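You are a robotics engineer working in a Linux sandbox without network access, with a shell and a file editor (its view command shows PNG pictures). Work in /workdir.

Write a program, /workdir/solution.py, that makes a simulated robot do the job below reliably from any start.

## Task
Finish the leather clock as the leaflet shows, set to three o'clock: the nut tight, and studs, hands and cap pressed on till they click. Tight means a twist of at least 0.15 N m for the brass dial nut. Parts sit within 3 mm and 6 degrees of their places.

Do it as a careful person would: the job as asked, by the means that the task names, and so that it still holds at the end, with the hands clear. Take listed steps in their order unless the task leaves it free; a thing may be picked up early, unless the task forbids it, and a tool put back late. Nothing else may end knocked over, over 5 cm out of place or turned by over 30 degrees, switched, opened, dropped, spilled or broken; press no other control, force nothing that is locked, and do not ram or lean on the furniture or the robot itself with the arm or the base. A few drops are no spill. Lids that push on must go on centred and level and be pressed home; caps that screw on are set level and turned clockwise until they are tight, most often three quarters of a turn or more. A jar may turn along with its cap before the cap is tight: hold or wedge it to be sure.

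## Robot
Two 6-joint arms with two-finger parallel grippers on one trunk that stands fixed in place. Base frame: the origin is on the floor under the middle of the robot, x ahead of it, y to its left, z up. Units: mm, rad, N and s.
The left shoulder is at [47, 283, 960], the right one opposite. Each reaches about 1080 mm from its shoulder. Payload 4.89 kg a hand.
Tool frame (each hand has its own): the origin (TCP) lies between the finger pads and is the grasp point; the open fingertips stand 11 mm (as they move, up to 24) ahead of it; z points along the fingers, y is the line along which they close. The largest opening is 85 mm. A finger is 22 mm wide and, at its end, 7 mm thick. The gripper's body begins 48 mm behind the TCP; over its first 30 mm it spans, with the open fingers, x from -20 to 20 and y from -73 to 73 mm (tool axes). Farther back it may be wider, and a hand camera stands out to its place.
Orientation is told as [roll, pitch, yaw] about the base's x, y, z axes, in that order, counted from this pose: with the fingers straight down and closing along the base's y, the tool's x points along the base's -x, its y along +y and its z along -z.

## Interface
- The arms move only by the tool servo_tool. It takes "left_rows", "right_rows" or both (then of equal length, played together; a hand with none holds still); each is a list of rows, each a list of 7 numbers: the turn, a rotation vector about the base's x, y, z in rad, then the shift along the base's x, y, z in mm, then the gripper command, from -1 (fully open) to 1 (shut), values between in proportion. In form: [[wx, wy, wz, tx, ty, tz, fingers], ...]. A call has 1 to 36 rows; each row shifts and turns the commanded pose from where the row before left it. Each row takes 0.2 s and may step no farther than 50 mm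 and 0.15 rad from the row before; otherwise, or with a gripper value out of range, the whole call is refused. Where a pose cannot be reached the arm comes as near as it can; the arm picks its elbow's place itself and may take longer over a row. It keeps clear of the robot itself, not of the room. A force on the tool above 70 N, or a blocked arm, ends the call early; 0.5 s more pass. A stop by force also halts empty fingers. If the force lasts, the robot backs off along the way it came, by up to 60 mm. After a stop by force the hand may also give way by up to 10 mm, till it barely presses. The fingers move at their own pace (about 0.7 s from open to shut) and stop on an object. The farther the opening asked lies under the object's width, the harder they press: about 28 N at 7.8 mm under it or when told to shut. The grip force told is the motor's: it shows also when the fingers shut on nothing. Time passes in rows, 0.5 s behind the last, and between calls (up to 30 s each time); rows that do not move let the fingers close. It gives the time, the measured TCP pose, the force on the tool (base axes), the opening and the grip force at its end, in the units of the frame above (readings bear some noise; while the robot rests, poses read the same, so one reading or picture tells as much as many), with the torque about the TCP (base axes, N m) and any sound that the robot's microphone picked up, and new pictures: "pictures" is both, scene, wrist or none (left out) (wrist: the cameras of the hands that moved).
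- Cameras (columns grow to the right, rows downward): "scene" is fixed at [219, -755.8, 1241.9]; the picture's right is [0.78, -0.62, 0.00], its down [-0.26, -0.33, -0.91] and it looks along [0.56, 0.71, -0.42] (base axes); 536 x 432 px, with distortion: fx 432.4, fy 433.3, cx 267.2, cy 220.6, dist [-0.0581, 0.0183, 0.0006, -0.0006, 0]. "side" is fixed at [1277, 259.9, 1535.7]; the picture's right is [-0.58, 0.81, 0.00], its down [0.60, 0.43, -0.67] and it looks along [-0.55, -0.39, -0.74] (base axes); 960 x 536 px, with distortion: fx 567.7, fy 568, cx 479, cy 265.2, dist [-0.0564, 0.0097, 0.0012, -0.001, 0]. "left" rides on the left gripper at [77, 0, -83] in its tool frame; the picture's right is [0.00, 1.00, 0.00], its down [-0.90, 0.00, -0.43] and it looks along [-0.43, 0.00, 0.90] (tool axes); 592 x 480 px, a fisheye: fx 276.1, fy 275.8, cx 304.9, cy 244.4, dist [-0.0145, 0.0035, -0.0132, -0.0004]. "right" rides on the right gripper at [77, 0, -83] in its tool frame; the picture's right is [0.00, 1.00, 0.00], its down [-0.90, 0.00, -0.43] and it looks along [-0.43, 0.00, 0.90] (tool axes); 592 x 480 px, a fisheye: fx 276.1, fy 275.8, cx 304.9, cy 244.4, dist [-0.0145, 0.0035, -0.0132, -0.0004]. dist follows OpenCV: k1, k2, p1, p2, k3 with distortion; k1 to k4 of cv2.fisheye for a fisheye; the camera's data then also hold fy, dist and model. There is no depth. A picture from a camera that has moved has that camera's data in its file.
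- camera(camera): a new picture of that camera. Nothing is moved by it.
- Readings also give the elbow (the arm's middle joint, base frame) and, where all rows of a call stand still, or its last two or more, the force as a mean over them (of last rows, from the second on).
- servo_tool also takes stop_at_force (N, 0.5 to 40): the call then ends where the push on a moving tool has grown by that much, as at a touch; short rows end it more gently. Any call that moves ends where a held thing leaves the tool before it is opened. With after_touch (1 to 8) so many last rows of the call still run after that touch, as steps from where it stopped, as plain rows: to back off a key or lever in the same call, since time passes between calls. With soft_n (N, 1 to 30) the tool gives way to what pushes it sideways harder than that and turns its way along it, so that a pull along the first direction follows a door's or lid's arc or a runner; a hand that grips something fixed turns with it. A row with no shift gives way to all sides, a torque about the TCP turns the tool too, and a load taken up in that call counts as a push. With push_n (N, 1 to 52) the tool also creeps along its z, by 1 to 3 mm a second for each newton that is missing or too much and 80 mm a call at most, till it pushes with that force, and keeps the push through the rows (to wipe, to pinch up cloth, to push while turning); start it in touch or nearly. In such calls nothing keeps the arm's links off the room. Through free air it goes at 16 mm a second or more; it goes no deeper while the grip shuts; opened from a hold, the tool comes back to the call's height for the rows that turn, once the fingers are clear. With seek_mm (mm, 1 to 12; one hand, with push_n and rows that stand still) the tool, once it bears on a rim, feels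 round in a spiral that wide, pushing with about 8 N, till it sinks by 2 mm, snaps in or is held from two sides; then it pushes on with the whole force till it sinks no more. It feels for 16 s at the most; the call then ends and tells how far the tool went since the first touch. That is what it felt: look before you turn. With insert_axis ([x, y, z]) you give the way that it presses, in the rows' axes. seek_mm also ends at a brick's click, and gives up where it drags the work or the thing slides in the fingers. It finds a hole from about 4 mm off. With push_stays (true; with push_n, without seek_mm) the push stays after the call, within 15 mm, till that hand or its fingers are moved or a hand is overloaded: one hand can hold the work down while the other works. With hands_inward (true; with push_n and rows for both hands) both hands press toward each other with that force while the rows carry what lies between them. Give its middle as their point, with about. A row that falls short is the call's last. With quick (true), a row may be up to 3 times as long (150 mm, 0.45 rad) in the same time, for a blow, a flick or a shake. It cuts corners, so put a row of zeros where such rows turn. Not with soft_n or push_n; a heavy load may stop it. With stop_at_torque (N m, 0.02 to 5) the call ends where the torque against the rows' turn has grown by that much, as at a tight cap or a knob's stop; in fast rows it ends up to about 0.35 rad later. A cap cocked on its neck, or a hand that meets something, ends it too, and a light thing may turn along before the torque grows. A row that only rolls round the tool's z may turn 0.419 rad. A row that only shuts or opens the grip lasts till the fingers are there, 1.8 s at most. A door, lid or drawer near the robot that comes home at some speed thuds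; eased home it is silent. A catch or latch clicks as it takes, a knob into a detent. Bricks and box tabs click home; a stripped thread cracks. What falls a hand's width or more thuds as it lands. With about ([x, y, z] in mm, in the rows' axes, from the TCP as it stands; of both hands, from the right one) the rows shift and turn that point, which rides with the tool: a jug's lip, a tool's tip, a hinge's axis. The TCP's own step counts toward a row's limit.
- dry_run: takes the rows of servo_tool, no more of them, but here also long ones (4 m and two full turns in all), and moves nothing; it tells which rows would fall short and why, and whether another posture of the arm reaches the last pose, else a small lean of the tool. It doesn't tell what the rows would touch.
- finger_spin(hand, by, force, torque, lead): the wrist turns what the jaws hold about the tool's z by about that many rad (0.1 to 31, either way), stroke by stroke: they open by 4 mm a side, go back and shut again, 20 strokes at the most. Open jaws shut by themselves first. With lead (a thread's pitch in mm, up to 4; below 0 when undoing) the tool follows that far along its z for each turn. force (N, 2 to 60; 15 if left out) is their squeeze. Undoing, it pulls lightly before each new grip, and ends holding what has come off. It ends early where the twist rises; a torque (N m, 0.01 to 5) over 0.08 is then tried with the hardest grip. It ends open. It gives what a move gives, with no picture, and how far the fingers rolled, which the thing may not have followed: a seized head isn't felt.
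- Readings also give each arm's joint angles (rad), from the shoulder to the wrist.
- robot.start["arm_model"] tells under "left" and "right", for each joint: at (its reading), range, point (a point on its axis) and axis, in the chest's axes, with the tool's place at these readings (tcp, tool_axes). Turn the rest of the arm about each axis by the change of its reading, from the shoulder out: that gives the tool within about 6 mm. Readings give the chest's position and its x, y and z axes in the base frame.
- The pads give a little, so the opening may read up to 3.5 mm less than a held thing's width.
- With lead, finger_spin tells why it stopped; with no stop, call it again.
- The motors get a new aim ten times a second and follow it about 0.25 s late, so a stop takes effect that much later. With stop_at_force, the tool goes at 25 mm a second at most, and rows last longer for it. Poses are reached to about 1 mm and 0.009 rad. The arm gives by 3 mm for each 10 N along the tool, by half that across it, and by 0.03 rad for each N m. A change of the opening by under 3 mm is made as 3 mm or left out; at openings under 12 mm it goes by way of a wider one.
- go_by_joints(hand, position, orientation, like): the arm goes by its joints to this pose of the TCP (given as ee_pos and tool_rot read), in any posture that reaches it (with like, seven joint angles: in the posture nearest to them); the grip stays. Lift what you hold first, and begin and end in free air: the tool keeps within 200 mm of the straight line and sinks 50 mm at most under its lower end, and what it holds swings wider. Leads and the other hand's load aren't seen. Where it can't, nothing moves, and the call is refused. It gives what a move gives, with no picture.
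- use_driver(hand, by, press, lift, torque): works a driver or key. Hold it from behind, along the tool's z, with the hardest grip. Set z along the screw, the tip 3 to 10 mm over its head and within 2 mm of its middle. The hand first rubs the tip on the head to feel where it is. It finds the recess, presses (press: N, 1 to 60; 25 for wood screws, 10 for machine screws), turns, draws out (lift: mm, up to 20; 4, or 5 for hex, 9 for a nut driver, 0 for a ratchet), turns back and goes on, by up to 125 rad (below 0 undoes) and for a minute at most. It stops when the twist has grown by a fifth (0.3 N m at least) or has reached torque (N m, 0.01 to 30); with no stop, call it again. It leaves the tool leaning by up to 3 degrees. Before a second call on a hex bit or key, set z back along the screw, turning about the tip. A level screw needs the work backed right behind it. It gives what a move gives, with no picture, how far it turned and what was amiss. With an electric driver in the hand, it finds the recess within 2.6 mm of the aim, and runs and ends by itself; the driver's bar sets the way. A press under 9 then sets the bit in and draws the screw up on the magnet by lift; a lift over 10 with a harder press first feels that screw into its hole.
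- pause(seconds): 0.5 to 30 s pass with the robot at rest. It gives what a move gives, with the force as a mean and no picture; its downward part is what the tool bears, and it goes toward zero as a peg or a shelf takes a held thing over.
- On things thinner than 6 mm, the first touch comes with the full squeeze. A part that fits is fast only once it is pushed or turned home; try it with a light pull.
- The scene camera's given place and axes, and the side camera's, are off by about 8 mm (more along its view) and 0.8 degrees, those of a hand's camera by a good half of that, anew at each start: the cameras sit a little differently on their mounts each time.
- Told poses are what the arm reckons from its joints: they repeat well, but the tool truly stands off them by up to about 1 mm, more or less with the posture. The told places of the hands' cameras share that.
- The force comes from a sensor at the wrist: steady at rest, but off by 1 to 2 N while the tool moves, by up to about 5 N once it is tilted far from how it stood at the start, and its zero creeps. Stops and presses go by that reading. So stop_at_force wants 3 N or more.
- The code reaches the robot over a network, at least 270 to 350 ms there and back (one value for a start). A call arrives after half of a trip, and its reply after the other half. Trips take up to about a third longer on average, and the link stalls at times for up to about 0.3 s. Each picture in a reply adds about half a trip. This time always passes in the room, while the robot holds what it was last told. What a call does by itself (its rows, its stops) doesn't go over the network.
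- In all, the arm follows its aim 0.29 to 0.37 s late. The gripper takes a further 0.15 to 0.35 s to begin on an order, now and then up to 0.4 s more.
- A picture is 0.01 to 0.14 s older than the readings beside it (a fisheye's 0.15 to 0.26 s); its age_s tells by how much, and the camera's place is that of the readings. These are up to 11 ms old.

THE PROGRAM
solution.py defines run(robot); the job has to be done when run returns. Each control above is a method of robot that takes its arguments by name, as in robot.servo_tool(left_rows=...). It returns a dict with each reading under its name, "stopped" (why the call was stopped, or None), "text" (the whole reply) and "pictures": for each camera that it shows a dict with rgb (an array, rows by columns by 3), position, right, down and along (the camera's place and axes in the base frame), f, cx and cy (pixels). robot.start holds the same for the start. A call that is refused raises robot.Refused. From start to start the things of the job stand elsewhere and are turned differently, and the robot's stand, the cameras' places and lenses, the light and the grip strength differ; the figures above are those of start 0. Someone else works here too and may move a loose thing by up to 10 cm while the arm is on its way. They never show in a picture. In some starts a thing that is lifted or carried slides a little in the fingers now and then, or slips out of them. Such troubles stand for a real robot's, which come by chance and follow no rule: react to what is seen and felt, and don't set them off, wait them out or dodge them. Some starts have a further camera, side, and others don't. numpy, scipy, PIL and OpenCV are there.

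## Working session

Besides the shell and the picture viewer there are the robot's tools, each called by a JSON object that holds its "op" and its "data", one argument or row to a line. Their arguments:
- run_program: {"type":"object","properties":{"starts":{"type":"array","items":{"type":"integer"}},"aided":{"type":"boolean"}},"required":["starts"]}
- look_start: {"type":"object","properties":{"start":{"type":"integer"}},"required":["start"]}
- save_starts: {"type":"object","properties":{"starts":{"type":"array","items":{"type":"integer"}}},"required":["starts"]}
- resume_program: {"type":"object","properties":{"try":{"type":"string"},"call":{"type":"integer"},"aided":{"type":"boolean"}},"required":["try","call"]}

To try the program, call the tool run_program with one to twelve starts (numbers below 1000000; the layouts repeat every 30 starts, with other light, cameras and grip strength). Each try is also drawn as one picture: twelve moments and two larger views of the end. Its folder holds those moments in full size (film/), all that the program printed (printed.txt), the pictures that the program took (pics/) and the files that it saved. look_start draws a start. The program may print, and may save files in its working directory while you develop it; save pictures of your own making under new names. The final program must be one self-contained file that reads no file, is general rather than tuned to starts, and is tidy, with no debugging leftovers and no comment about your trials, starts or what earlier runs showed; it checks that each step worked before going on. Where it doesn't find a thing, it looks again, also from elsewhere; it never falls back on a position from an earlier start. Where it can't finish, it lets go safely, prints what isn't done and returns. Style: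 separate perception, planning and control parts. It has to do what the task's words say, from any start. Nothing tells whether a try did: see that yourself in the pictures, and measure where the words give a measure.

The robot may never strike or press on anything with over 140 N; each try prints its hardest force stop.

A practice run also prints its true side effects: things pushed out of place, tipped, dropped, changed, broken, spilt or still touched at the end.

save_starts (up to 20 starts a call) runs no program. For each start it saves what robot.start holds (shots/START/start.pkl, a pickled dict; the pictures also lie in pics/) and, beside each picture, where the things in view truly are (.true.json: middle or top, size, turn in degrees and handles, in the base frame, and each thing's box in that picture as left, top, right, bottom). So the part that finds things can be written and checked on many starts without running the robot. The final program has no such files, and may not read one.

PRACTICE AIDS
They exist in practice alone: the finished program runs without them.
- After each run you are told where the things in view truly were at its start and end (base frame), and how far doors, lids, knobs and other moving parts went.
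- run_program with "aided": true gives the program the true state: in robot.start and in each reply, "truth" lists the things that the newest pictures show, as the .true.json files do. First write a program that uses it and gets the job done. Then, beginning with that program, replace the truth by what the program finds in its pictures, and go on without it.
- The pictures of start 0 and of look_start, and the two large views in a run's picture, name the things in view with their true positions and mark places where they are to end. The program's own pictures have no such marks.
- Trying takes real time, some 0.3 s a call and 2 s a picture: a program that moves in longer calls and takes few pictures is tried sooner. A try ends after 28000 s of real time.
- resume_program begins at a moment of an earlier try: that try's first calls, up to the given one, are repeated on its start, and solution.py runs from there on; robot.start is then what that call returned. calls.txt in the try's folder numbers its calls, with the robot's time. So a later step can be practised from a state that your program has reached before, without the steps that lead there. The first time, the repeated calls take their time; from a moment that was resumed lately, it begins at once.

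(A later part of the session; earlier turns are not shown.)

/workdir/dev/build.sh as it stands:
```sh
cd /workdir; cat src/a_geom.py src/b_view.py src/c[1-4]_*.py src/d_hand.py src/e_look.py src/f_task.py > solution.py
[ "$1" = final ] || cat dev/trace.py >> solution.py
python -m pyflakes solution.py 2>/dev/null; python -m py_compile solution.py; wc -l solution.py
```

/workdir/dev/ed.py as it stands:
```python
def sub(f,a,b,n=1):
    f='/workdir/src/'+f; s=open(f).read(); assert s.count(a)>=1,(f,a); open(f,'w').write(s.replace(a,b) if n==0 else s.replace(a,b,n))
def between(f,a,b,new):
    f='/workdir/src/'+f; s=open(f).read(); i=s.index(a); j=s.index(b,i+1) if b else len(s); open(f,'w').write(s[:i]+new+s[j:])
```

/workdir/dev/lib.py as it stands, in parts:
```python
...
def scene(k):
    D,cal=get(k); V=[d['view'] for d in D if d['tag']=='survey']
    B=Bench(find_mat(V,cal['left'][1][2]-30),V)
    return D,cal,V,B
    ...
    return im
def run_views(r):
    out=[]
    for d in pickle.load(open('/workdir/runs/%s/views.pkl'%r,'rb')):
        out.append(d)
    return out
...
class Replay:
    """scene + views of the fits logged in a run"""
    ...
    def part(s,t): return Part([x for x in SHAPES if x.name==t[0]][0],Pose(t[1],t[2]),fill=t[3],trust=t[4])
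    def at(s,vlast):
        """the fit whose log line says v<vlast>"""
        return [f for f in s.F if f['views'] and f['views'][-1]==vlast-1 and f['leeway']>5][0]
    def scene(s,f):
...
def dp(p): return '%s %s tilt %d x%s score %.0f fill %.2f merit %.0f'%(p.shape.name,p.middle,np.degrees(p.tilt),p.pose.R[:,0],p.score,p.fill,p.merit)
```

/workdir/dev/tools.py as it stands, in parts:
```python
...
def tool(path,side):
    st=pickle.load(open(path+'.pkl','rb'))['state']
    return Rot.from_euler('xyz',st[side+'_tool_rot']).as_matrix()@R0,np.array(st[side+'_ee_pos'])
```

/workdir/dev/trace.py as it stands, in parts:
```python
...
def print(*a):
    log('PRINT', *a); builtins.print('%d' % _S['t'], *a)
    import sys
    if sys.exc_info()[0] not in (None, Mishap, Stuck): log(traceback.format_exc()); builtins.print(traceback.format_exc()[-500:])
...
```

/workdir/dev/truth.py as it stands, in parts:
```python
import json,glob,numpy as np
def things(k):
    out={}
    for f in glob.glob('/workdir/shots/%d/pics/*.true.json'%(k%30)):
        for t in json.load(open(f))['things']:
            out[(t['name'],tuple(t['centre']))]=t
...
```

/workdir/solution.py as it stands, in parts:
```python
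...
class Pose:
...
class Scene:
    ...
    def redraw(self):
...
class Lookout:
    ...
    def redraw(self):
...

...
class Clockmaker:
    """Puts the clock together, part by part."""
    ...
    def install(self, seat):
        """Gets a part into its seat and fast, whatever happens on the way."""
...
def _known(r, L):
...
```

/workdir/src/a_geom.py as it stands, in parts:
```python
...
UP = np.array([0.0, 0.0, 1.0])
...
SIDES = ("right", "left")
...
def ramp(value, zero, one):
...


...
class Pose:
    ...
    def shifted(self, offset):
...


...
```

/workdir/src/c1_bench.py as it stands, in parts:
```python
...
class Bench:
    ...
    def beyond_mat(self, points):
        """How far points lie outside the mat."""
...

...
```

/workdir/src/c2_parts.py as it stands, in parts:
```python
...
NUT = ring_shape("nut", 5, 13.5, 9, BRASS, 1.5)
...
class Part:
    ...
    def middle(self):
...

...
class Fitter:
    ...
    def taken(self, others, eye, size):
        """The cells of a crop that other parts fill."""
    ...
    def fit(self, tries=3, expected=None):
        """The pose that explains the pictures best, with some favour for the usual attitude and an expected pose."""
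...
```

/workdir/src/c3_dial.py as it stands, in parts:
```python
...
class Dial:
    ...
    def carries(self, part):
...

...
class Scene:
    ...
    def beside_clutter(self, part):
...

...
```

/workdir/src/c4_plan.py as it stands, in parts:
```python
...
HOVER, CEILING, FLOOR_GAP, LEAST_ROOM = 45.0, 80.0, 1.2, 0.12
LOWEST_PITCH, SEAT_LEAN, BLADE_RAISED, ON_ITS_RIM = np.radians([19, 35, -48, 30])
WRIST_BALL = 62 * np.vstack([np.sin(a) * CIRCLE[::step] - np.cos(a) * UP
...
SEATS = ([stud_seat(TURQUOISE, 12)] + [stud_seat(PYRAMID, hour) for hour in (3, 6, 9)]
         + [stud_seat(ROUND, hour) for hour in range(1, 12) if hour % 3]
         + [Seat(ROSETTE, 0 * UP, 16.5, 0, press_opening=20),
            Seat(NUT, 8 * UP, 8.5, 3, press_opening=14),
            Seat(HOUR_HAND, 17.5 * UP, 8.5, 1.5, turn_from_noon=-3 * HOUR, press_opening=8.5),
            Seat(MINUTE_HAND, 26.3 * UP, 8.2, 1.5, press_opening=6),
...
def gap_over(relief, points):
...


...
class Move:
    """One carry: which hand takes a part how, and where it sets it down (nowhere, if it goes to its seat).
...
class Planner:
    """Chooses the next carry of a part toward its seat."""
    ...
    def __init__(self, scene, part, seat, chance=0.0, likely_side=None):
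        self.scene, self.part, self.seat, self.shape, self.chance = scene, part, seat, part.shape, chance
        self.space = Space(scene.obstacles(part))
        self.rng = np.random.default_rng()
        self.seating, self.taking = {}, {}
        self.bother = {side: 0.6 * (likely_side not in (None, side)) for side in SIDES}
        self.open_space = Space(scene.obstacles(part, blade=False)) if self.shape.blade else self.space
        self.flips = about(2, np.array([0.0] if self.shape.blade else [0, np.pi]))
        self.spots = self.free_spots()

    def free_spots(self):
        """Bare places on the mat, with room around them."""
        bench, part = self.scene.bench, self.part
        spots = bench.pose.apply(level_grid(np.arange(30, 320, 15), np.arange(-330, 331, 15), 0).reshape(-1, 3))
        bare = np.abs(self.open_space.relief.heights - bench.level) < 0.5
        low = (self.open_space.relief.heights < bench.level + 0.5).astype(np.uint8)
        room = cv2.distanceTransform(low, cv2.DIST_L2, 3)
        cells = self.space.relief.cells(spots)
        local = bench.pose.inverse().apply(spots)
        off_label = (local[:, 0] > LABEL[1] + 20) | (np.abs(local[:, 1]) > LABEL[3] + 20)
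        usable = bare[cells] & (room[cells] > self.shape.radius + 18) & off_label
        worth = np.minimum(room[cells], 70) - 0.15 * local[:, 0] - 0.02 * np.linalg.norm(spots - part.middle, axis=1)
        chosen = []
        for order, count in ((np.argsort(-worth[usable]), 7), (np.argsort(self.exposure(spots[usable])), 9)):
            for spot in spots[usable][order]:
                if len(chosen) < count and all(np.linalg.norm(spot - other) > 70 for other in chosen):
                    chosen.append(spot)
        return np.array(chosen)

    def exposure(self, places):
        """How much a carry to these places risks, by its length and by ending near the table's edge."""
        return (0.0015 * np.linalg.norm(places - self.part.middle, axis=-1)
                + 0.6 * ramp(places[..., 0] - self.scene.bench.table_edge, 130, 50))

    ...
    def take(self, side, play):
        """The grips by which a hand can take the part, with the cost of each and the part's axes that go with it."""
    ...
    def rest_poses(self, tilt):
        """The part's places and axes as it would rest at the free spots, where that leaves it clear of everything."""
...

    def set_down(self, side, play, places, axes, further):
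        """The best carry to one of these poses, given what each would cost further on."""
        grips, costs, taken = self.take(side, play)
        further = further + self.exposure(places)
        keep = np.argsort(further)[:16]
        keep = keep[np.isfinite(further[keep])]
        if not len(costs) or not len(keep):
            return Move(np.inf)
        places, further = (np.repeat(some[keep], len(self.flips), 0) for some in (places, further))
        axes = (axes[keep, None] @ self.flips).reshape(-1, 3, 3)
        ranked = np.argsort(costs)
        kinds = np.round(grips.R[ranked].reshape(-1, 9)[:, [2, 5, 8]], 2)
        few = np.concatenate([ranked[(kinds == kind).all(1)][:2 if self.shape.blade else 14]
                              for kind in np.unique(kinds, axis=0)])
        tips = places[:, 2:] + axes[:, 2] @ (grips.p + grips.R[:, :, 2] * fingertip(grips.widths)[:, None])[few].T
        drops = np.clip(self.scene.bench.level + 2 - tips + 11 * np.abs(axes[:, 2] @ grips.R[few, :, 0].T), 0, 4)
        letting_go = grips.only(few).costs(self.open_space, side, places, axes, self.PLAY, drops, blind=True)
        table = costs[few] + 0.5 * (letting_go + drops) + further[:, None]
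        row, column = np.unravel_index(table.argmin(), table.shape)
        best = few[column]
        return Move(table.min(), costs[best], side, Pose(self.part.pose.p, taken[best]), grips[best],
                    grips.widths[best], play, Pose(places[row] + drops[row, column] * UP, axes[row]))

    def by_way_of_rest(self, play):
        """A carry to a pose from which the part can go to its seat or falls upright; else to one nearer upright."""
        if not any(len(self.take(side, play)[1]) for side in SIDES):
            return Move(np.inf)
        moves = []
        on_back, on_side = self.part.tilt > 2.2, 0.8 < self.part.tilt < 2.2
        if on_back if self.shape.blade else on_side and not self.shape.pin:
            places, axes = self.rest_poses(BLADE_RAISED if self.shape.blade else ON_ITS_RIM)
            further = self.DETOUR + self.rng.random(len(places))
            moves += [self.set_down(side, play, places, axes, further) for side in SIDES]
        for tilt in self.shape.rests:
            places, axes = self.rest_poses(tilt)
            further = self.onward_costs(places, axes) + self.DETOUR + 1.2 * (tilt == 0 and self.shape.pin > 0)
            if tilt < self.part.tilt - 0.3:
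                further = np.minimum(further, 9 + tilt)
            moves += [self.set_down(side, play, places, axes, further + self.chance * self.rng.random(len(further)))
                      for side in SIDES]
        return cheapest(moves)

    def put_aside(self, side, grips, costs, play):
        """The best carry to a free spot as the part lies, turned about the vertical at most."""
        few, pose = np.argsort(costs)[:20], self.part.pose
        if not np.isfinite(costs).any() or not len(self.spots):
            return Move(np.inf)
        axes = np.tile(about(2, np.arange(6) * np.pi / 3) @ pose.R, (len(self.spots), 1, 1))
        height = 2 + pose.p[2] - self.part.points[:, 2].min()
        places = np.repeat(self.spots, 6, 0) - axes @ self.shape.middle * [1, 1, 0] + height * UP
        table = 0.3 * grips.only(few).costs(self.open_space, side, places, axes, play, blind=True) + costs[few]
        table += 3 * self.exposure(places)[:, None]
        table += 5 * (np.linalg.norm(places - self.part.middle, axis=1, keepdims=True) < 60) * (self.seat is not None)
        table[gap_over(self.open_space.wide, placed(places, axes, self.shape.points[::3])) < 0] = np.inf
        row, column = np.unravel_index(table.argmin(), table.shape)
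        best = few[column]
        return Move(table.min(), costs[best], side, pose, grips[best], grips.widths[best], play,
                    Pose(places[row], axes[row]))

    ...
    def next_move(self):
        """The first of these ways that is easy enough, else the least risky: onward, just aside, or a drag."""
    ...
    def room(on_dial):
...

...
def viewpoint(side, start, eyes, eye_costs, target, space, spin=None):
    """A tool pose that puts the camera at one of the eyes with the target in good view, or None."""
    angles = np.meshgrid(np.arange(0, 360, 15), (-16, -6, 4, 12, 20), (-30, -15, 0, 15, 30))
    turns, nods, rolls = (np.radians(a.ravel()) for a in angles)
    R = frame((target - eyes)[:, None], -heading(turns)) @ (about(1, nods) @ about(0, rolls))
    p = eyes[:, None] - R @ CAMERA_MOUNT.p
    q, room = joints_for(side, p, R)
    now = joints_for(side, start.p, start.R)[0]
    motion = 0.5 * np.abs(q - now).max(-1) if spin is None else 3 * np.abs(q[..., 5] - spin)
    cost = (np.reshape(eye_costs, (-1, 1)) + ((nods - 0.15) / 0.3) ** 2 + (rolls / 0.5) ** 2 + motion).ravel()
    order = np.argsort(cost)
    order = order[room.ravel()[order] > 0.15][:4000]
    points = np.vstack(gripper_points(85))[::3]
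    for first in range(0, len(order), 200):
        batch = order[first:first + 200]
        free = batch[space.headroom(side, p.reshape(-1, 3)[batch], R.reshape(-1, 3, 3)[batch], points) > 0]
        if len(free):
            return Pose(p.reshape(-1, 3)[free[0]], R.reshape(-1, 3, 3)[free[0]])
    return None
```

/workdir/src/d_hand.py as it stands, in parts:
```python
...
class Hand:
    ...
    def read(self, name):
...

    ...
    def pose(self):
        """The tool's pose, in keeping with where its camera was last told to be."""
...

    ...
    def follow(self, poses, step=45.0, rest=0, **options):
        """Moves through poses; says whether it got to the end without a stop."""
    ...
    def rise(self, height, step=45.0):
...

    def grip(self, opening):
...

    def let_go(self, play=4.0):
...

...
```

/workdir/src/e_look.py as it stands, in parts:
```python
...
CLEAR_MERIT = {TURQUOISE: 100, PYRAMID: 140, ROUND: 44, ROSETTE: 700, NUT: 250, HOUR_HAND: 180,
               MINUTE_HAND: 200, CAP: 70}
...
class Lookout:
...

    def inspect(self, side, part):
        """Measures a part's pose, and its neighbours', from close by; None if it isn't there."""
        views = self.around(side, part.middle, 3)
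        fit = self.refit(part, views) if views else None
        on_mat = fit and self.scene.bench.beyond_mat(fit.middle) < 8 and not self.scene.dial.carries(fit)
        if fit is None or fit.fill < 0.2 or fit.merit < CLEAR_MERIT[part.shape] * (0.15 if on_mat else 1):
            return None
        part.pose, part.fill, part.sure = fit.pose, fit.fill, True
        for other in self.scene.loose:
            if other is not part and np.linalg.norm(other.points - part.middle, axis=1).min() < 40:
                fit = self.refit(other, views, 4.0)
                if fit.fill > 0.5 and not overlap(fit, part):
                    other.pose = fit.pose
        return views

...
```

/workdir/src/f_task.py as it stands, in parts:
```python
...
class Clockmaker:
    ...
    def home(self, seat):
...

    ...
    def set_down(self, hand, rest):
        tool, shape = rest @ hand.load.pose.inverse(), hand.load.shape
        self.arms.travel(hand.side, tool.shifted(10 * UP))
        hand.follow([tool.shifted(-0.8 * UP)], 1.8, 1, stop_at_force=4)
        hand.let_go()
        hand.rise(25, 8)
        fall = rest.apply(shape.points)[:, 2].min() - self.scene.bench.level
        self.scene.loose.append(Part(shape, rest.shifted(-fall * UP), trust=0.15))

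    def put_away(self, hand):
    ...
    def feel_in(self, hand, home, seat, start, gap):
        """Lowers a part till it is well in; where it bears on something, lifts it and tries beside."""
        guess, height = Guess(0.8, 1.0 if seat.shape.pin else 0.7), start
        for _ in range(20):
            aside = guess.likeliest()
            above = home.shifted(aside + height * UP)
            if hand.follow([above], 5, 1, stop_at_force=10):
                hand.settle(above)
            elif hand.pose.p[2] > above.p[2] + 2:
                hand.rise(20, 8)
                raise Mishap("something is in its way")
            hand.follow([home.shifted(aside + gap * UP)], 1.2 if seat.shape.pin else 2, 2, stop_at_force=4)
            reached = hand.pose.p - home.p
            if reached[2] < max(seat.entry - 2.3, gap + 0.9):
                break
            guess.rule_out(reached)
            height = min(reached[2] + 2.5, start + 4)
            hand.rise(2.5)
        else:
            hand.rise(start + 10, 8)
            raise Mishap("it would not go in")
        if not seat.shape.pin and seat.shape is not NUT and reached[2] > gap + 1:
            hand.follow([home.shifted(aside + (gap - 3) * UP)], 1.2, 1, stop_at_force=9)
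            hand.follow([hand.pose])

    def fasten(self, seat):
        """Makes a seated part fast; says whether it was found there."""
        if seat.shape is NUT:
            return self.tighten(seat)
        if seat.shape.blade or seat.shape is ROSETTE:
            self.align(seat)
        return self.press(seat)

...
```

```bash
cd /workdir; cat > /tmp/e1.py <<'E'
exec(open('/workdir/dev/lib.py').read())
rp=Replay('028_start89')
for v in (201,205,209,213,217):
    f=rp.at(v); sc,part,views=rp.scene(f); part.pose=rp.part(f['fit']).pose
    P=Planner(sc,part,SEATS[-2]); print(v,dp(part)); print(P.spots[:,:2].round().tolist())
    for side in SIDES:
        g,c,ax=P.take(side,4.0)
        if not len(c): print(side,'none'); continue
        # tool elevation angle measured from the blade's direction
        zt=-g.R[:,:,2]; th=np.degrees(np.arctan2(-zt[:,2],zt[:,0])); across=np.abs(g.R[:,1,1])>0.9
        print(side,len(c),'theta range',np.unique(th[across].round())[:6], 'cost',[c[across&(np.abs(th-t)<1)].min().round(1) for t in np.unique(th[across].round())[:6]])
        for tilt in (48,55,62,70,76):
            pl,axes=P.rest_poses(-np.radians(tilt)); t=time.time(); best=Move(np.inf)
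            for i in range(0,len(pl),16):
                m=P.set_down(side,4.0,pl[i:i+16],axes[i:i+16],np.zeros(len(pl[i:i+16])))
                if m.cost<best.cost: best=m
            if np.isfinite(best.cost):
                T=best.taken@best.grip; U=best.rest@best.grip
                print('  tilt',tilt,'cost %.2f risk %.2f'%(best.cost,best.risk),'el',np.degrees(np.arcsin(-T.R[2,2])).round(),np.degrees(np.arcsin(-U.R[2,2])).round(),best.rest.p,best.grip.R[:,1],'%.1fs'%(time.time()-t))
            else: print('  tilt',tilt,'inf',len(pl))
E
python /tmp/e1.py
```

```text
201 minute hand [ 769.49 -465.76  740.8 ] tilt 179 x[-0.25  0.97  0.  ] score 0 fill 0.62 merit 0
[[673.0, -416.0], [670.0, -342.0], [656.0, 18.0], [653.0, 93.0], [748.0, -413.0], [650.0, 168.0], [647.0, 243.0], [760.0, -338.0], [958.0, -405.0]]
right 249 theta range [31. 40. 41. 50. 51. 60.] cost [np.float64(4.7), np.float64(1.7), np.float64(1.7), np.float64(1.3), np.float64(1.3), np.float64(1.0)]
  tilt 48 inf 75
  tilt 55 inf 83
  tilt 62 inf 89
  tilt 70 inf 108
  tilt 76 inf 108
left none
205 minute hand [ 760.18 -338.07  747.36] tilt 175 x[-0.73 -0.68 -0.07] score 0 fill 1.00 merit 0
[[670.0, -342.0], [673.0, -416.0], [656.0, 18.0], [653.0, 93.0], [650.0, 168.0], [647.0, 243.0], [747.0, -383.0], [744.0, -309.0], [889.0, -198.0]]
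right 142 theta range [41. 50. 51. 60. 61. 70.] cost [np.float64(4.1), np.float64(2.9), np.float64(3.3), np.float64(2.2), np.float64(2.2), np.float64(2.1)]
  tilt 48 inf 82
  tilt 55 inf 88
  tilt 62 inf 90
  tilt 70 inf 108
  tilt 76 inf 108
left none
209 minute hand [ 891.21 -197.74  748.4 ] tilt 174 x[ 0.96 -0.27 -0.1 ] score 0 fill 1.00 merit 0
[[669.0, -312.0], [672.0, -386.0], [656.0, 18.0], [653.0, 93.0], [650.0, 168.0], [647.0, 243.0], [747.0, -383.0], [889.0, -198.0], [951.0, -240.0]]
right 143 theta range [ 90. 100. 109. 110. 119. 120.] cost [np.float64(0.9), np.float64(1.2), np.float64(3.1), np.float64(2.2), np.float64(2.0), np.float64(2.0)]
  tilt 48 inf 82
  tilt 55 inf 86
  tilt 62 inf 89
  tilt 70 inf 108
  tilt 76 inf 108
left none
213 minute hand [ 747.24 -383.41  748.33] tilt 174 x[-0.24  0.97 -0.1 ] score 0 fill 1.00 merit 0
[[672.0, -386.0], [669.0, -312.0], [656.0, 18.0], [653.0, 93.0], [650.0, 168.0], [747.0, -383.0], [647.0, 243.0], [744.0, -309.0], [957.0, -375.0]]
right 342 theta range [41. 50. 51. 60. 61. 70.] cost [np.float64(2.8), np.float64(1.9), np.float64(2.1), np.float64(1.5), np.float64(1.5), np.float64(1.5)]
  tilt 48 inf 84
  tilt 55 inf 86
  tilt 62 inf 89
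  tilt 70 inf 108
  tilt 76 inf 108
left 4 theta range [50. 51.] cost [np.float64(2.3), np.float64(2.7)]
  tilt 48 inf 84
  tilt 55 inf 86
  tilt 62 inf 89
  tilt 70 inf 108
  tilt 76 inf 108
217 minute hand [ 744.36 -307.68  748.08] tilt 174 x[ 0.26 -0.96 -0.1 ] score 0 fill 1.00 merit 0
[[669.0, -312.0], [672.0, -386.0], [656.0, 18.0], [653.0, 93.0], [650.0, 168.0], [647.0, 243.0], [747.0, -383.0], [744.0, -309.0], [889.0, -198.0]]
right 281 theta range [31. 40. 41. 50. 51. 60.] cost [np.float64(5.2), np.float64(2.6), np.float64(2.6), np.float64(1.8), np.float64(2.1), np.float64(1.6)]
  tilt 48 inf 85
  tilt 55 inf 89
  tilt 62 inf 90
  tilt 70 inf 108
  tilt 76 inf 108
left 23 theta range [119. 120. 129. 130. 139.] cost [np.float64(2.0), np.float64(2.0), np.float64(2.3), np.float64(1.5), np.float64(3.4)]
  tilt 48 inf 85
  tilt 55 inf 89
  tilt 62 inf 90
  tilt 70 inf 108
  tilt 76 inf 108
```

```bash
cd /workdir; cp -r src src_bak_028; python - <<'E'
exec(open('/workdir/dev/ed.py').read())
sub('c4_plan.py',"""        drops = np.clip(self.scene.bench.level + 2 - tips + 11 * np.abs(axes[:, 2] @ grips.R[few, :, 0].T), 0, 4)
""","""        drops = np.clip(self.scene.bench.level + 2 - tips + 11 * np.abs(axes[:, 2] @ grips.R[few, :, 0].T), *fall)
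""")
sub('c4_plan.py',"def set_down(self, side, play, places, axes, further):","def set_down(self, side, play, places, axes, further, fall=(0, 4)):")
E
sed -i 's/for tilt in (48,55,62,70,76):/for tilt,fall in [(t,f) for t in (55,65,75,85,92) for f in ((0,12),(14,14))]:/; s/np.zeros(len(pl\[i:i+16\])))/np.zeros(len(pl[i:i+16])),fall)/; s/print(.  tilt.,tilt,.cost/print("  tilt",tilt,fall,'"'"'cost/; s/else: print.*//' /tmp/e1.py; python /tmp/e1.py | cut -c1-170 | grep -v "^\[\[" 
```

```text
201 minute hand [ 769.49 -465.76  740.8 ] tilt 179 x[-0.25  0.97  0.  ] score 0 fill 0.62 merit 0
right 249 theta range [31. 40. 41. 50. 51. 60.] cost [np.float64(4.7), np.float64(1.7), np.float64(1.7), np.float64(1.3), np.float64(1.3), np.float64(1.0)]
  tilt 65 (0, 12) cost 11.05 risk 4.14 el 40.0 25.0 [ 669.82 -414.65  762.11] [-0. -1.  0.] 0.0s
  tilt 65 (14, 14) cost 12.12 risk 4.14 el 40.0 25.0 [ 669.82 -414.65  764.43] [-0. -1.  0.] 0.0s
  tilt 75 (0, 12) cost 10.20 risk 4.14 el 40.0 35.0 [ 669.62 -414.53  761.36] [-0. -1.  0.] 0.0s
  tilt 75 (14, 14) cost 10.60 risk 2.31 el 40.0 33.0 [ 669.62 -414.53  764.98] [ 0.26 -0.97  0.  ] 0.0s
  tilt 85 (0, 12) cost 8.90 risk 4.14 el 40.0 45.0 [ 743.92 -413.47  760.13] [-0. -1.  0.] 0.0s
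  tilt 85 (14, 14) cost 9.31 risk 1.75 el 40.0 43.0 [ 747.9  -417.46  765.3 ] [ 0.26 -0.97  0.  ] 0.0s
  tilt 92 (0, 12) cost 8.11 risk 4.14 el 40.0 52.0 [ 747.9  -417.47  759.  ] [-0. -1.  0.] 0.0s
  tilt 92 (14, 14) cost 8.99 risk 1.26 el 50.0 40.0 [ 743.91 -413.47  765.63] [ 0.26 -0.97  0.  ] 0.1s
left none
205 minute hand [ 760.18 -338.07  747.36] tilt 175 x[-0.73 -0.68 -0.07] score 0 fill 1.00 merit 0
right 142 theta range [41. 50. 51. 60. 61. 70.] cost [np.float64(4.1), np.float64(2.9), np.float64(3.3), np.float64(2.2), np.float64(2.2), np.float64(2.1)]
  tilt 75 (0, 12) cost 9.55 risk 2.87 el 46.0 25.0 [ 666.63 -339.59  762.34] [-0. -1.  0.] 0.0s
  tilt 75 (14, 14) cost 10.77 risk 2.87 el 46.0 25.0 [ 666.63 -339.59  764.98] [-0. -1.  0.] 0.0s
  tilt 85 (0, 12) cost 8.80 risk 2.87 el 46.0 35.0 [ 666.53 -339.53  761.48] [-0. -1.  0.] 0.0s
  tilt 85 (14, 14) cost 10.20 risk 2.30 el 56.0 25.0 [ 666.53 -339.53  765.3 ] [-0. -1.  0.] 0.0s
  tilt 92 (0, 12) cost 7.67 risk 2.87 el 46.0 42.0 [ 740.26 -310.56  760.58] [-0. -1.  0.] 0.0s
  tilt 92 (14, 14) cost 10.07 risk 2.30 el 56.0 32.0 [ 666.51 -339.52  765.63] [-0. -1.  0.] 0.0s
left none
209 minute hand [ 891.21 -197.74  748.4 ] tilt 174 x[ 0.96 -0.27 -0.1 ] score 0 fill 1.00 merit 0
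right 143 theta range [ 90. 100. 109. 110. 119. 120.] cost [np.float64(0.9), np.float64(1.2), np.float64(3.1), np.float64(2.2), np.float64(2.0), np.float64(2.0)]
left none
213 minute hand [ 747.24 -383.41  748.33] tilt 174 x[-0.24  0.97 -0.1 ] score 0 fill 1.00 merit 0
right 342 theta range [41. 50. 51. 60. 61. 70.] cost [np.float64(2.8), np.float64(1.9), np.float64(2.1), np.float64(1.5), np.float64(1.5), np.float64(1.5)]
  tilt 75 (0, 12) cost 8.81 risk 1.93 el 44.0 25.0 [ 668.42 -384.55  762.76] [-0. -1.  0.] 0.0s
  tilt 75 (14, 14) cost 9.81 risk 1.93 el 44.0 25.0 [ 668.42 -384.55  764.98] [-0. -1.  0.] 0.0s
  tilt 85 (0, 12) cost 8.11 risk 1.93 el 44.0 35.0 [ 668.32 -384.49  762.05] [-0. -1.  0.] 0.0s
  tilt 85 (14, 14) cost 9.41 risk 1.52 el 54.0 25.0 [ 668.32 -384.49  765.3 ] [-0. -1.  0.] 0.0s
  tilt 92 (0, 12) cost 7.02 risk 1.93 el 44.0 42.0 [ 743.25 -381.5   761.25] [-0. -1.  0.] 0.0s
  tilt 92 (14, 14) cost 9.11 risk 1.93 el 44.0 42.0 [ 743.25 -381.5   765.63] [-0. -1.  0.] 0.1s
left 4 theta range [50. 51.] cost [np.float64(2.3), np.float64(2.7)]
  tilt 75 (0, 12) cost 9.20 risk 2.34 el 44.0 25.0 [ 665.44 -309.61  762.76] [-0. -1.  0.] 0.0s
  tilt 75 (14, 14) cost 10.21 risk 2.34 el 44.0 25.0 [ 665.44 -309.61  764.98] [-0. -1.  0.] 0.0s
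  tilt 85 (0, 12) cost 8.54 risk 2.34 el 44.0 35.0 [ 668.32 -384.49  762.05] [-0. -1.  0.] 0.0s
  tilt 85 (14, 14) cost 10.06 risk 2.34 el 44.0 35.0 [ 668.32 -384.49  765.3 ] [-0. -1.  0.] 0.0s
  tilt 92 (0, 12) cost 7.63 risk 2.34 el 44.0 42.0 [ 743.25 -381.5   761.25] [-0. -1.  0.] 0.0s
  tilt 92 (14, 14) cost 9.72 risk 2.34 el 44.0 42.0 [ 743.25 -381.5   765.63] [-0. -1.  0.] 0.0s
217 minute hand [ 744.36 -307.68  748.08] tilt 174 x[ 0.26 -0.96 -0.1 ] score 0 fill 1.00 merit 0
right 281 theta range [31. 40. 41. 50. 51. 60.] cost [np.float64(5.2), np.float64(2.6), np.float64(2.6), np.float64(1.8), np.float64(2.1), np.float64(1.6)]
  tilt 65 (0, 12) cost 9.47 risk 2.61 el 34.0 25.0 [ 668.63 -384.67  762.11] [-0. -1.  0.] 0.0s
  tilt 65 (14, 14) cost 10.53 risk 2.61 el 34.0 25.0 [ 668.63 -384.67  764.43] [-0. -1.  0.] 0.0s
  tilt 75 (0, 12) cost 8.64 risk 2.61 el 34.0 35.0 [ 665.44 -309.61  761.36] [-0. -1.  0.] 0.0s
  tilt 75 (14, 14) cost 9.74 risk 1.82 el 44.0 25.0 [ 668.42 -384.55  764.98] [-0. -1.  0.] 0.0s
  tilt 85 (0, 12) cost 7.28 risk 2.61 el 34.0 45.0 [ 739.74 -308.56  760.13] [-0. -1.  0.] 0.0s
  tilt 85 (14, 14) cost 9.49 risk 1.56 el 54.0 25.0 [ 668.32 -384.49  765.3 ] [-0. -1.  0.] 0.0s
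  tilt 92 (0, 12) cost 6.51 risk 2.61 el 34.0 52.0 [ 739.73 -308.56  759.  ] [-0. -1.  0.] 0.0s
  tilt 92 (14, 14) cost 9.00 risk 1.82 el 44.0 42.0 [ 739.73 -308.56  765.63] [-0. -1.  0.] 0.1s
left 23 theta range [119. 120. 129. 130. 139.] cost [np.float64(2.0), np.float64(2.0), np.float64(2.3), np.float64(1.5), np.float64(3.4)]
```

```bash
cd /workdir; ls dev; grep -l "SEATS\[" dev/*.py; grep -n "pull" runs/02[3-8]*/log.txt | grep -B0 "w 0.0" | awk -F: '{print $1}' | uniq -c; grep -h "fit .* hand .* tilt \(8[0-9]\|9[0-9]\) " runs/*/log.txt | head; sed -n 786,800p runs/028_start89/calls.txt | cut -c1-120
```

```text
base.py
build.sh
cache1.pkl
cache11.pkl
cache13.pkl
cache14.pkl
cache15.pkl
cache17.pkl
cache2.pkl
cache22.pkl
cache26.pkl
cache27.pkl
cache28.pkl
cache3.pkl
cache5.pkl
cache7.pkl
cache9.pkl
cal0.py
cal1.py
dbg1.py
dial_test.py
e1.py
e10.py
e11.py
e12.py
e2.py
e3.py
e4.py
e5.py
e6.py
e7.py
e8.py
e9.py
ed.py
ends.py
fd.sh
find_test.py
fit_report.py
fit_test.py
ft.sh
lab.py
leaf.py
lib.py
ll.py
plan_test.py
r1.py
r2.py
r3.py
r4.py
r5.py
r6.py
r7.py
r8.py
ros.py
same.py
sheet.py
show.py
st.py
sv.py
t1.py
t2.py
t3.py
te.py
tools.py
trace.py
truth.py
unused.py
wrap.py
dev/r4.py
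      1 runs/023_start0/log.txt
     12 runs/023_start19/log.txt
      6 runs/025_start56/log.txt
      2 runs/028_start86/log.txt
 2347 c806   fit minute hand [834.3 -11.  782.6] tilt 94 b133 fill 0.52 merit 97 moved 1.6  v218
 2604 c925   fit minute hand [834.3 -11.  782.8] tilt 93 b134 fill 0.52 merit 99 moved 1.2  v275
786 2325.1 s servo_tool
787 2326.5 s servo_tool
788 2329.1 s servo_tool
789 2330.7 s servo_tool
790 2341.4 s servo_tool
791 2343.7 s servo_tool
792 2345.3 s servo_tool
793 2347.3 s servo_tool
794 2350.7 s servo_tool
795 2351.1 s camera
796 2355.9 s servo_tool
797 2356.2 s camera
798 2361.8 s servo_tool
799 2362.1 s camera
800 2373.1 s servo_tool
```

```bash
cd /workdir; cat dev/r4.py | head -30; grep -h "SEAT cap" -A16 runs/027*/log.txt runs/028*/log.txt | grep "miss\|in at\|SEAT" | cut -c1-120 | head -60
```

```text
exec(open('/workdir/dev/lib.py').read())
for d in run_views('021_start1'):
    v=mkview(d); print([(lambda r: r and r[0])(find_hole_ring(v,c)) for c in (.5,.3,.18)])
R=Replay('021_start18')
sc,part,views=R.scene(R.F[0]); V=[R.view(n) for n in range(12,36)]
t=time.time(); print([dp(p) for p in find_parts({MINUTE_HAND:1,HOUR_HAND:1},V,sc,[p for p in sc.loose if not p.shape.blade])],time.time()-t)
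exec(open('/workdir/src/d_hand.py').read()); exec(open('/workdir/src/e_look.py').read())
ims=[]
for vl in (181,186):
    sc,part,views=R.scene(R.at(vl)); L=Lookout(None); L.scene=sc
    t=time.time(); fit=L.refit(part,views); print(dp(fit),fit.pose.R[:,2],time.time()-t)
    ims+=[overlay(v,fit,fit.pose.apply([30,0,0]),50,3) for v in views]
    part.pose=fit.pose; m=Planner(sc,part,SEATS[-2]).next_move(); print(m.side,m.cost,m.risk,m.pull,m.rest and m.rest.p)
save(tile(ims,3))
 2209 c750 SEAT cap real 2894 MB 401 364
 2259 c768     miss [0.5 0.2 4.6]
 2266 c773   in at [-0.8  0.2  0.9] tool [ 0.8 -0.   0. ] gap 1.00 pecks 1 w 12.70 v194
 2142 c762 SEAT cap real 2827 MB 418 375
 2197 c781   in at [0.3 0.1 1.6] tool [-0.3  0.1  0. ] gap 1.00 pecks 0 w 12.90 v200
 2275 c782 SEAT cap real 3022 MB 415 370
 2336 c803     miss [ 0.5 -0.3  4.2]
 2343 c808     miss [-0.2 -0.3  4.7]
 2348 c811     miss [0.1 0.9 5. ]
 2355 c816     miss [-0.6  0.1  5.3]
 2359 c819     miss [0.8 0.7 5.1]
 2366 c824   in at [ 0.1 -0.4  1.9] tool [-0.1 -0.4  0. ] gap 1.00 pecks 5 w 12.80 v202
 2292 c746 SEAT cap real 2959 MB 474 383
 2356 c766   in at [0.1 0.4 1.4] tool [-0.3  0.3  0. ] gap 1.00 pecks 0 w 12.90 v201
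 2345 c807 SEAT cap real 2983 MB 434 389
 2393 c825     miss [-0.1 -0.2  3.7]
 2400 c830     miss [0.4 1.  4.7]
 2407 c835     miss [-0.1  0.3  4.7]
 2414 c840     miss [ 0.7 -0.1  4.8]
 2422 c845   in at [-0.2 -0.2  1.1] tool [ 0.  -0.2  0. ] gap 1.00 pecks 4 w 12.70 v209
 2178 c750 SEAT cap real 2931 MB 417 371
 2322 c803   in at [-0.   0.4  1.8] tool [-0.2  0.3  0. ] gap 1.00 pecks 0 w 12.90 v209
 2273 c779 SEAT cap real 2917 MB 424 379
 2322 c797   in at [ 0.5 -0.5  1.3] tool [-0.6 -0.2  0. ] gap 1.00 pecks 0 w 12.70 v208
 2469 c917 SEAT cap real 3265 MB 423 377
 2522 c936   in at [0.2 0.2 1.3] tool [-0.3  0.   0. ] gap 1.00 pecks 0 w 12.80 v202
 2421 c819 SEAT cap real 2610 MB 420 374
 2477 c839   in at [-0.1 -0.2  1.7] tool [0.1 0.2 0. ] gap 1.00 pecks 0 w 12.90 v216
 2249 c785 SEAT cap real 2564 MB 422 377
 2298 c803     miss [ 0.4 -0.1  4.2]
 2305 c808     miss [-0.4  0.6  4.8]
 2313 c813     miss [-0.1 -0.5  3.7]
 2320 c818     miss [-0.2 -0.5  3.9]
 2327 c823     miss [0.5 0.  4.1]
 2334 c828     miss [-1.6 -0.4  4.9]
 4143 c1377 SEAT cap real 4306 MB 425 379
 4197 c1397   in at [-0.4 -0.2  1.2] tool [ 0.2 -0.4  0. ] gap 1.00 pecks 0 w 12.90 v350
 2588 c856 SEAT cap real 2825 MB 425 379
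 2644 c876   in at [ 0.  -0.3  1.3] tool [-0.1 -0.3  0. ] gap 1.00 pecks 0 w 12.80 v224
 2347 c807 SEAT cap real 2625 MB 418 373
 2393 c824   in at [-0.   0.3  1.1] tool [-0.1  0.3  0. ] gap 1.00 pecks 0 w 12.80 v212
 2379 c854 SEAT cap real 2815 MB 431 386
 2431 c873     miss [-0.1 -0.4  3.6]
 2437 c878     miss [0.1 0.  4. ]
 2444 c883     miss [-0.1  1.   4.9]
 2453 c890   in at [ 0.  -0.1  0.7] tool [-0.  -0.1  0. ] gap 1.00 pecks 3 w 12.80 v225
```

```bash
cd /workdir; cp src_bak_028/c4_plan.py src/; python - <<'E'
exec(open('/workdir/dev/ed.py').read())
# A
sub('e_look.py','''    def inspect(self, side, part):''','''    def believable(self, fit):
        """Whether a fit is good enough: the mat asks least of it, places where other things may look alike most."""
        scene, on_dial = self.scene, self.scene.dial.carries(fit)
        on_mat = not on_dial and scene.bench.beyond_mat(fit.middle) < 8
        in_the_open = not on_dial and not scene.beside_clutter(fit) and fit.middle[0] > scene.bench.table_edge - 4
        return fit.fill >= 0.2 and fit.merit >= CLEAR_MERIT[fit.shape] * (0.15 if on_mat else 0.4 if in_the_open else 1)

    def inspect(self, side, part):''')
between('e_look.py','        on_mat = fit and self.scene.bench','            return None','''        if fit is None or not self.believable(fit):
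''')
# B
sub('c4_plan.py','LOWEST_PITCH, SEAT_LEAN, BLADE_RAISED, ON_ITS_RIM = np.radians([19, 35, -48, 30])',
'''LOWEST_PITCH, SEAT_LEAN, ON_ITS_RIM = np.radians([19, 35, 30])
BLADE_RAISED = np.radians([65, 75, 85, 92])''')
between('c4_plan.py','    def set_down(self, side, play, places, axes, further):','        keep = keep[np','''    def set_down(self, side, play, places, axes, further, count=16, fall=4.0):
        """The best carry to one of the likeliest of these poses, given what each would cost further on."""
        grips, costs, taken = self.take(side, play)
        further = further + self.exposure(places)
        keep = np.argsort(further)[:count]
''')
sub('c4_plan.py',"""        drops = np.clip(self.scene.bench.level + 2 - tips + 11 * np.abs(axes[:, 2] @ grips.R[few, :, 0].T), 0, 4)
""","""        drops = np.clip(self.scene.bench.level + 2 - tips + 11 * np.abs(axes[:, 2] @ grips.R[few, :, 0].T), 0, fall)
""")
between('c4_plan.py','    def by_way_of_rest(self, play):','        for tilt in self.shape.rests:','''    def tipping(self, play):
        """Carries to poses that a part falls out of: a ring from its side, a clock hand from its face."""
        moves, tilt = [], self.part.tilt
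        if self.shape.blade and tilt > 2.2:
            for raised in BLADE_RAISED:
                places, axes = self.rest_poses(-raised)
                further = self.DETOUR + 6 * (raised - BLADE_RAISED[0]) + self.rng.random(len(places))
                moves += [self.set_down(side, play, places, axes, further, len(places), 12) for side in SIDES]
        elif not self.shape.blade and not self.shape.pin and 0.8 < tilt < 2.2:
            places, axes = self.rest_poses(ON_ITS_RIM)
            further = self.DETOUR + self.rng.random(len(places))
            moves += [self.set_down(side, play, places, axes, further) for side in SIDES]
        return moves

    def by_way_of_rest(self, play):
        """A carry to a pose from which the part can go to its seat or falls upright; else to one nearer upright."""
        if not any(len(self.take(side, play)[1]) for side in SIDES):
            return Move(np.inf)
        moves = self.tipping(play)
''')
sub('f_task.py','''        hand.let_go()
        hand.rise(25, 8)
        fall =''','''        hand.let_go()
        if shape.blade:
            hand.follow([hand.pose.shifted(-30 * tool.R[:, 2])], 5)
        hand.rise(25, 8)
        fall =''')
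# C
sub('c4_plan.py','self.spots = self.free_spots()','self.spots, self.cramp = self.free_spots()')
sub('c4_plan.py','"""Bare places on the mat, with room around them."""','"""Bare places on the mat with room around them, and how hard it still is to get at each."""')
between('c4_plan.py','        chosen = []\n        for order, count in ((np.argsort(-worth','    def exposure','''        cramp = 2.5 * ramp(room[cells] - self.shape.radius, 45, 18) + 0.5 * ramp(local[:, 0], 200, 320)
        chosen = []
        for order, count in ((np.argsort(-worth), 7), (np.argsort(self.exposure(spots)), 9)):
            for i in order[usable[order]]:
                if len(chosen) < count and (np.linalg.norm(spots[chosen] - spots[i], axis=1) > 70).all():
                    chosen.append(i)
        return spots[chosen], cramp[chosen]

''')
between('c4_plan.py','        table += 3 * self.exposure(places)[:, None]','        table[gap_over(self.open_space.wide','''        unmoved = (np.linalg.norm(places - self.part.middle, axis=1) < 60) & (self.seat is not None)
        table += (3 * self.exposure(places) + np.repeat(self.cramp, 6) + 5 * unmoved
                  + self.chance * self.rng.random(len(places)))[:, None]
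''')
# D
sub('f_task.py','''stop_at_force=4)
            reached = hand.pose.p - home.p
''','''stop_at_force=4)
            if push_fit and gap + 1 < hand.pose.p[2] - home.p[2] < seat.entry - 1.5:
                hand.follow([home.shifted(aside + (gap - 3) * UP)], 1.2, 1, stop_at_force=9)
                hand.follow([hand.pose])
            reached = hand.pose.p - home.p
''')
between('f_task.py','''        if not seat.shape.pin and seat.shape is not NUT and reached[2] > gap + 1:''','\n    def fasten','')
sub('f_task.py','''0.7), start
''','''0.7), start
        push_fit = not seat.shape.pin and seat.shape is not NUT
''')
E
python dev/wrap.py; sh dev/build.sh final && python dev/unused.py; grep -n "def feel_in" -A30 src/f_task.py; cat > /tmp/e2.py <<'E'
exec(open('/workdir/dev/lib.py').read())
rp=Replay('028_start89')
for v in (201,205,209,213,217):
    f=rp.at(v); sc,part,views=rp.scene(f); part.pose=rp.part(f['fit']).pose
    t=time.time(); P=Planner(sc,part,SEATS[-2]); m=P.next_move(); print(v,P.cramp)
    T=m.taken@m.grip; U=m.rest@m.grip
    print(m.side,'cost %.2f risk %.2f'%(m.cost,m.risk),'el',np.degrees(np.arcsin(-T.R[2,2])).round(),np.degrees(np.arcsin(-U.R[2,2])).round(),m.rest.p,'tilt',np.degrees(np.arccos(m.rest.R[2,2])).round(),'%.1fs'%(time.time()-t))
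E
python /tmp/e2.py
```

```text
2427 solution.py
once ['__getitem__', '__matmul__', 'run']
attr never read set()
227:    def feel_in(self, hand, home, seat, start, gap):
228-        """Lowers a part till it is well in; where it bears on something, lifts it and tries beside."""
229-        guess, height = Guess(0.8, 1.0 if seat.shape.pin else 0.7), start
230-        push_fit = not seat.shape.pin and seat.shape is not NUT
231-        for _ in range(20):
232-            aside = guess.likeliest()
233-            above = home.shifted(aside + height * UP)
234-            if hand.follow([above], 5, 1, stop_at_force=10):
235-                hand.settle(above)
236-            elif hand.pose.p[2] > above.p[2] + 2:
237-                hand.rise(20, 8)
238-                raise Mishap("something is in its way")
239-            hand.follow([home.shifted(aside + gap * UP)], 1.2 if seat.shape.pin else 2, 2, stop_at_force=4)
240-            if push_fit and gap + 1 < hand.pose.p[2] - home.p[2] < seat.entry - 1.5:
241-                hand.follow([home.shifted(aside + (gap - 3) * UP)], 1.2, 1, stop_at_force=9)
242-                hand.follow([hand.pose])
243-            reached = hand.pose.p - home.p
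244-            if reached[2] < max(seat.entry - 2.3, gap + 0.9):
245-                break
246-            guess.rule_out(reached)
247-            height = min(reached[2] + 2.5, start + 4)
248-            hand.rise(2.5)
249-        else:
250-            hand.rise(start + 10, 8)
251-            raise Mishap("it would not go in")
252-
253-    def fasten(self, seat):
254-        """Makes a seated part fast; says whether it was found there."""
255-        if seat.shape is NUT:
256-            return self.tighten(seat)
257-        if seat.shape.blade or seat.shape is ROSETTE:
201 [0.   0.   0.   0.   0.   0.   0.   2.43 2.95]
right cost 13.69 risk 2.61 el 60.0 25.0 [ 668.98 -416.46  763.3 ] tilt 85.0 1.3s
205 [0.   0.   0.   0.   0.   0.   0.   1.99 2.37]
right cost 12.25 risk 2.87 el 46.0 42.0 [ 739.73 -308.56  760.58] tilt 92.0 0.5s
209 [0.   0.   0.   0.   0.   0.   0.   2.37 2.86]
right cost 2.11 risk 1.05 el 88.0 88.0 [ 746.51 -383.15  753.93] tilt 174.0 1.6s
213 [0.   0.   0.   0.   0.   0.   0.   1.99 2.95]
right cost 11.47 risk 1.93 el 44.0 42.0 [ 743.25 -385.5   761.25] tilt 92.0 0.6s
217 [0.   0.   0.   0.   0.   0.   0.   1.99 2.37]
right cost 10.88 risk 2.61 el 34.0 45.0 [ 739.74 -308.56  760.13] tilt 85.0 0.7s
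```

```bash
cd /workdir; cat > dev/resume_tail.py <<'E'


# ---- dev resume ----
def _work(self):
    src = open('/workdir/dev/lib.py').read(); g = dict(globals())
    exec(src[src.index('def run_views'):src.index('def dp(')], g)
    rp = g['Replay'](RUN); sc, part, _ = rp.scene(rp.at(VIEW))
    for side in SIDES:
        d = [d for d in rp.D if d['side'] == side][-1]; h = self.arms.hands[side]; h.mount, h.tint = Pose(*d['mount']), d['tint']
    self.lookout.scene = sc; self.lookout.redraw(); _known(None, self.lookout)
    self.to_do = SEATS[len(sc.dial.fitted):][:COUNT]
    while self.to_do:
        self.install(self.to_do[0]); self.to_do.pop(0)
Clockmaker.work = _work
E
cat > dev/resume.sh <<'E'
cd /workdir; sh dev/build.sh; cat dev/resume_tail.py >> solution.py; echo "RUN, VIEW, COUNT = '$1', $2, $3" >> solution.py; echo "$4" >> solution.py
E
sh dev/resume.sh 028_start89 213 2; sed -n 808,818p runs/028_start89/calls.txt | cut -c1-100
```

```text
2526 solution.py
808 2398.4 s servo_tool
809 2400.0 s servo_tool
810 2401.8 s servo_tool
811 2405.2 s servo_tool
812 2405.5 s camera
813 2409.1 s servo_tool
814 2409.4 s camera
815 2413.6 s servo_tool
816 2413.9 s camera
817 2422.2 s servo_tool
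818 2424.2 s servo_tool
```

{"op": "resume_program", "data": {
  "try": "028_start89",
  "call": 810,
  "aided": true
}}

```text
start 89: the program ran to its end; ended at 2639 s after 97 calls; force stops 0; side effects: none; picture: runs/029_start89/film.png
truly, at the start (base frame, mm): leather clock dial middle [756.0, -153.0, 778.0], turned -177.0 degrees; leather rosette middle [760.0, 88.0, 748.0], turned -63.0 degrees; turquoise stud middle [791.0, 216.0, 753.0], turned -91.0 degrees; round silver stud middle [603.0, 93.0, 743.0], turned 145.0 degrees; round silver stud middle [906.0, -154.0, 752.0], turned -102.0 degrees; black pyramid stud middle [947.0, -258.0, 754.0], turned 159.0 degrees; round silver stud middle [783.0, 274.0, 752.0], turned 22.0 degrees; round silver stud middle [752.0, -425.0, 752.0], turned -175.0 degrees; black pyramid stud middle [839.0, 252.0, 754.0], turned -159.0 degrees; round silver stud middle [972.0, -346.0, 752.0], turned 117.0 degrees; round silver stud middle [738.0, 150.0, 752.0], turned -170.0 degrees; black pyramid stud middle [885.0, -428.0, 754.0], turned -145.0 degrees; round silver stud middle [928.0, 258.0, 752.0], turned 164.0 degrees; round silver stud middle [685.0, -323.0, 752.0], turned -91.0 degrees; brass dial nut middle [882.0, 24.0, 748.0], turned -173.0 degrees; short hour hand middle [681.0, -464.0, 748.0], turned -139.0 degrees
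truly, at the end (base frame, mm): leather clock dial middle [755.0, -153.0, 778.0], turned -177.0 degrees; leather rosette middle [754.0, -142.0, 777.0], turned -87.0 degrees; turquoise stud middle [759.0, -228.0, 776.0], turned -7.0 degrees; round silver stud middle [793.0, -65.0, 775.0], turned -58.0 degrees; round silver stud middle [716.0, -219.0, 775.0], turned 152.0 degrees; black pyramid stud middle [668.0, -147.0, 776.0], turned -176.0 degrees; round silver stud middle [801.0, -214.0, 775.0], turned 111.0 degrees; round silver stud middle [677.0, -104.0, 775.0], turned 97.0 degrees; black pyramid stud middle [840.0, -137.0, 776.0], turned -175.0 degrees; round silver stud middle [826.0, -95.0, 775.0], turned 147.0 degrees; round silver stud middle [707.0, -70.0, 775.0], turned -120.0 degrees; black pyramid stud middle [749.0, -56.0, 776.0], turned -86.0 degrees; round silver stud middle [831.0, -181.0, 775.0], turned 127.0 degrees; round silver stud middle [682.0, -190.0, 775.0], turned 82.0 degrees; brass dial nut middle [754.0, -142.0, 785.0], turned 158.0 degrees; short hour hand middle [732.0, -144.0, 795.0], turned -177.0 degrees
2634 The clock is finished and set to three o'clock.
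```

```bash
cd /workdir; cut -c1-190 runs/029_start89/log.txt
```

```text
    0 c0 KNOWN 2 dial [ 756.6 -142.4  773.3] 273.26 mat [629.8 -87.9 743.3] 2.28 edge 585.85 real 1186
    0 c0 SEAT minute hand real 1186 MB 244 238
 2416 c7   fit minute hand [ 747.3 -383.3  748.1] tilt 174 b103 fill 1.14 merit 649 moved 0.6  v3
 2416 c7   move right cost 11.56 risk 2.04 el 44 lean 140 w 15.00 23.00 rest [ 742.7 -383.5  761.2] tilt 92 
 2430 c10     follow 10 err [ 1.4  1.1 -0.6] tool [-0.9 -1.6 -0.1] dF [-0.2 -0.4  0.3] 
 2430 c11   last look [0.1 0.3 0. ] offset [ 1.3  0.3 -0.5] v4
 2439 c15   held [-6.3  0.  19.9] vs plan [-0.4  0.   0.5] w 14.40
 2468 c26   fit minute hand [ 743.2 -394.4  751. ] tilt 93 b-106 fill 1.29 merit 407 moved 11.4  v7
 2468 c26   move right cost 0.00 risk 0 el 89 lean 93 w 0.00 0.00 pull [-15.4   4.5   0. ]
 2498 c39   fit minute hand [ 732.4 -391.4  747.5] tilt 0 b-104 fill 1.03 merit 589 moved 4.8  v11
 2498 c39   move right cost 0.61 risk 0.61 el 89 lean 0 w 15.00 23.00 seat 
 2506 c42   last look [-0.2 -0.3  0. ] offset [ 0.9  0.4 -0.2] v12
 2515 c46   held [ 0.4  0.  25.8] vs plan [ 0.4  0.  -0.7] w 14.40
 2537 c51   in at [0.4 0.1 1.8] tool [0.  0.4 0. ] gap 1.50 pecks 0 w 14.40 v13
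 2546 c57   turn error -0.50 v15
 2552 c58     follow  err [-1.5 -1.2 -0.4] tool [ 1.7 -0.8  0.4] dF [-0.4  0.2 -0.4] 
 2560 c62     follow 22 err [ 1.1  0.3 21.8] tool [ -1.3   0.  -21.8] dF [-0.3  0.   0.7] STOP
 2562 c63    stopped servo_tool stopped in row 3 (right hand): the held thing left the tool; the commanded pose is now the measured one
 2562 c63     follow  err [ 0.1 -0.2 -0.4] tool [-0.  -0.2  0.4] dF [ 0.2  0.4 -1.1] STOP
 2562 c63   pushed 22 height 0.51
 2572 c68    heard snap
 2572 c68     follow 26 err [ 0.5  0.2 23.9] tool [ -0.6   0.1 -23.9] dF [-1.2 -0.7  2.8] STOP
 2574 c69   pushed 26 height -0.76
 2574 c69 SEAT cap real 1293 MB 371 280
 2585 c75   fit cap [ 787.4 -319.1  749.5] tilt 0 b-7 fill 0.93 merit 184 moved 0.3  v20
 2585 c75   move right cost 1.20 risk 0.61 el 89 lean 0 w 13.00 21.00 seat 
 2592 c78   last look [ 0.5 -0.2  0. ] offset [ 1.2  0.6 -0.3] v21
 2599 c81   held [ 0.2  0.  26.5] vs plan [ 0.2  0.  -0. ] w 12.80
 2618 c87   in at [-0.3  0.5  1.5] tool [0.3 0.5 0. ] gap 1.00 pecks 0 w 12.80 v22
 2633 c95    heard snap
 2633 c95     follow 22 err [ 0.8  0.4 21.1] tool [ -1.    0.1 -21.1] dF [-0.6 -0.1  2.2] STOP
 2635 c96   pushed 22 height -0.26
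 2635 c96 PRINT The clock is finished and set to three o'clock.
 2639 c97 END real 1331
```

```bash
cd /workdir; sh dev/resume.sh 028_start89 213 1 "BLADE_RAISED = np.radians([75])"
```

```text
2526 solution.py
```

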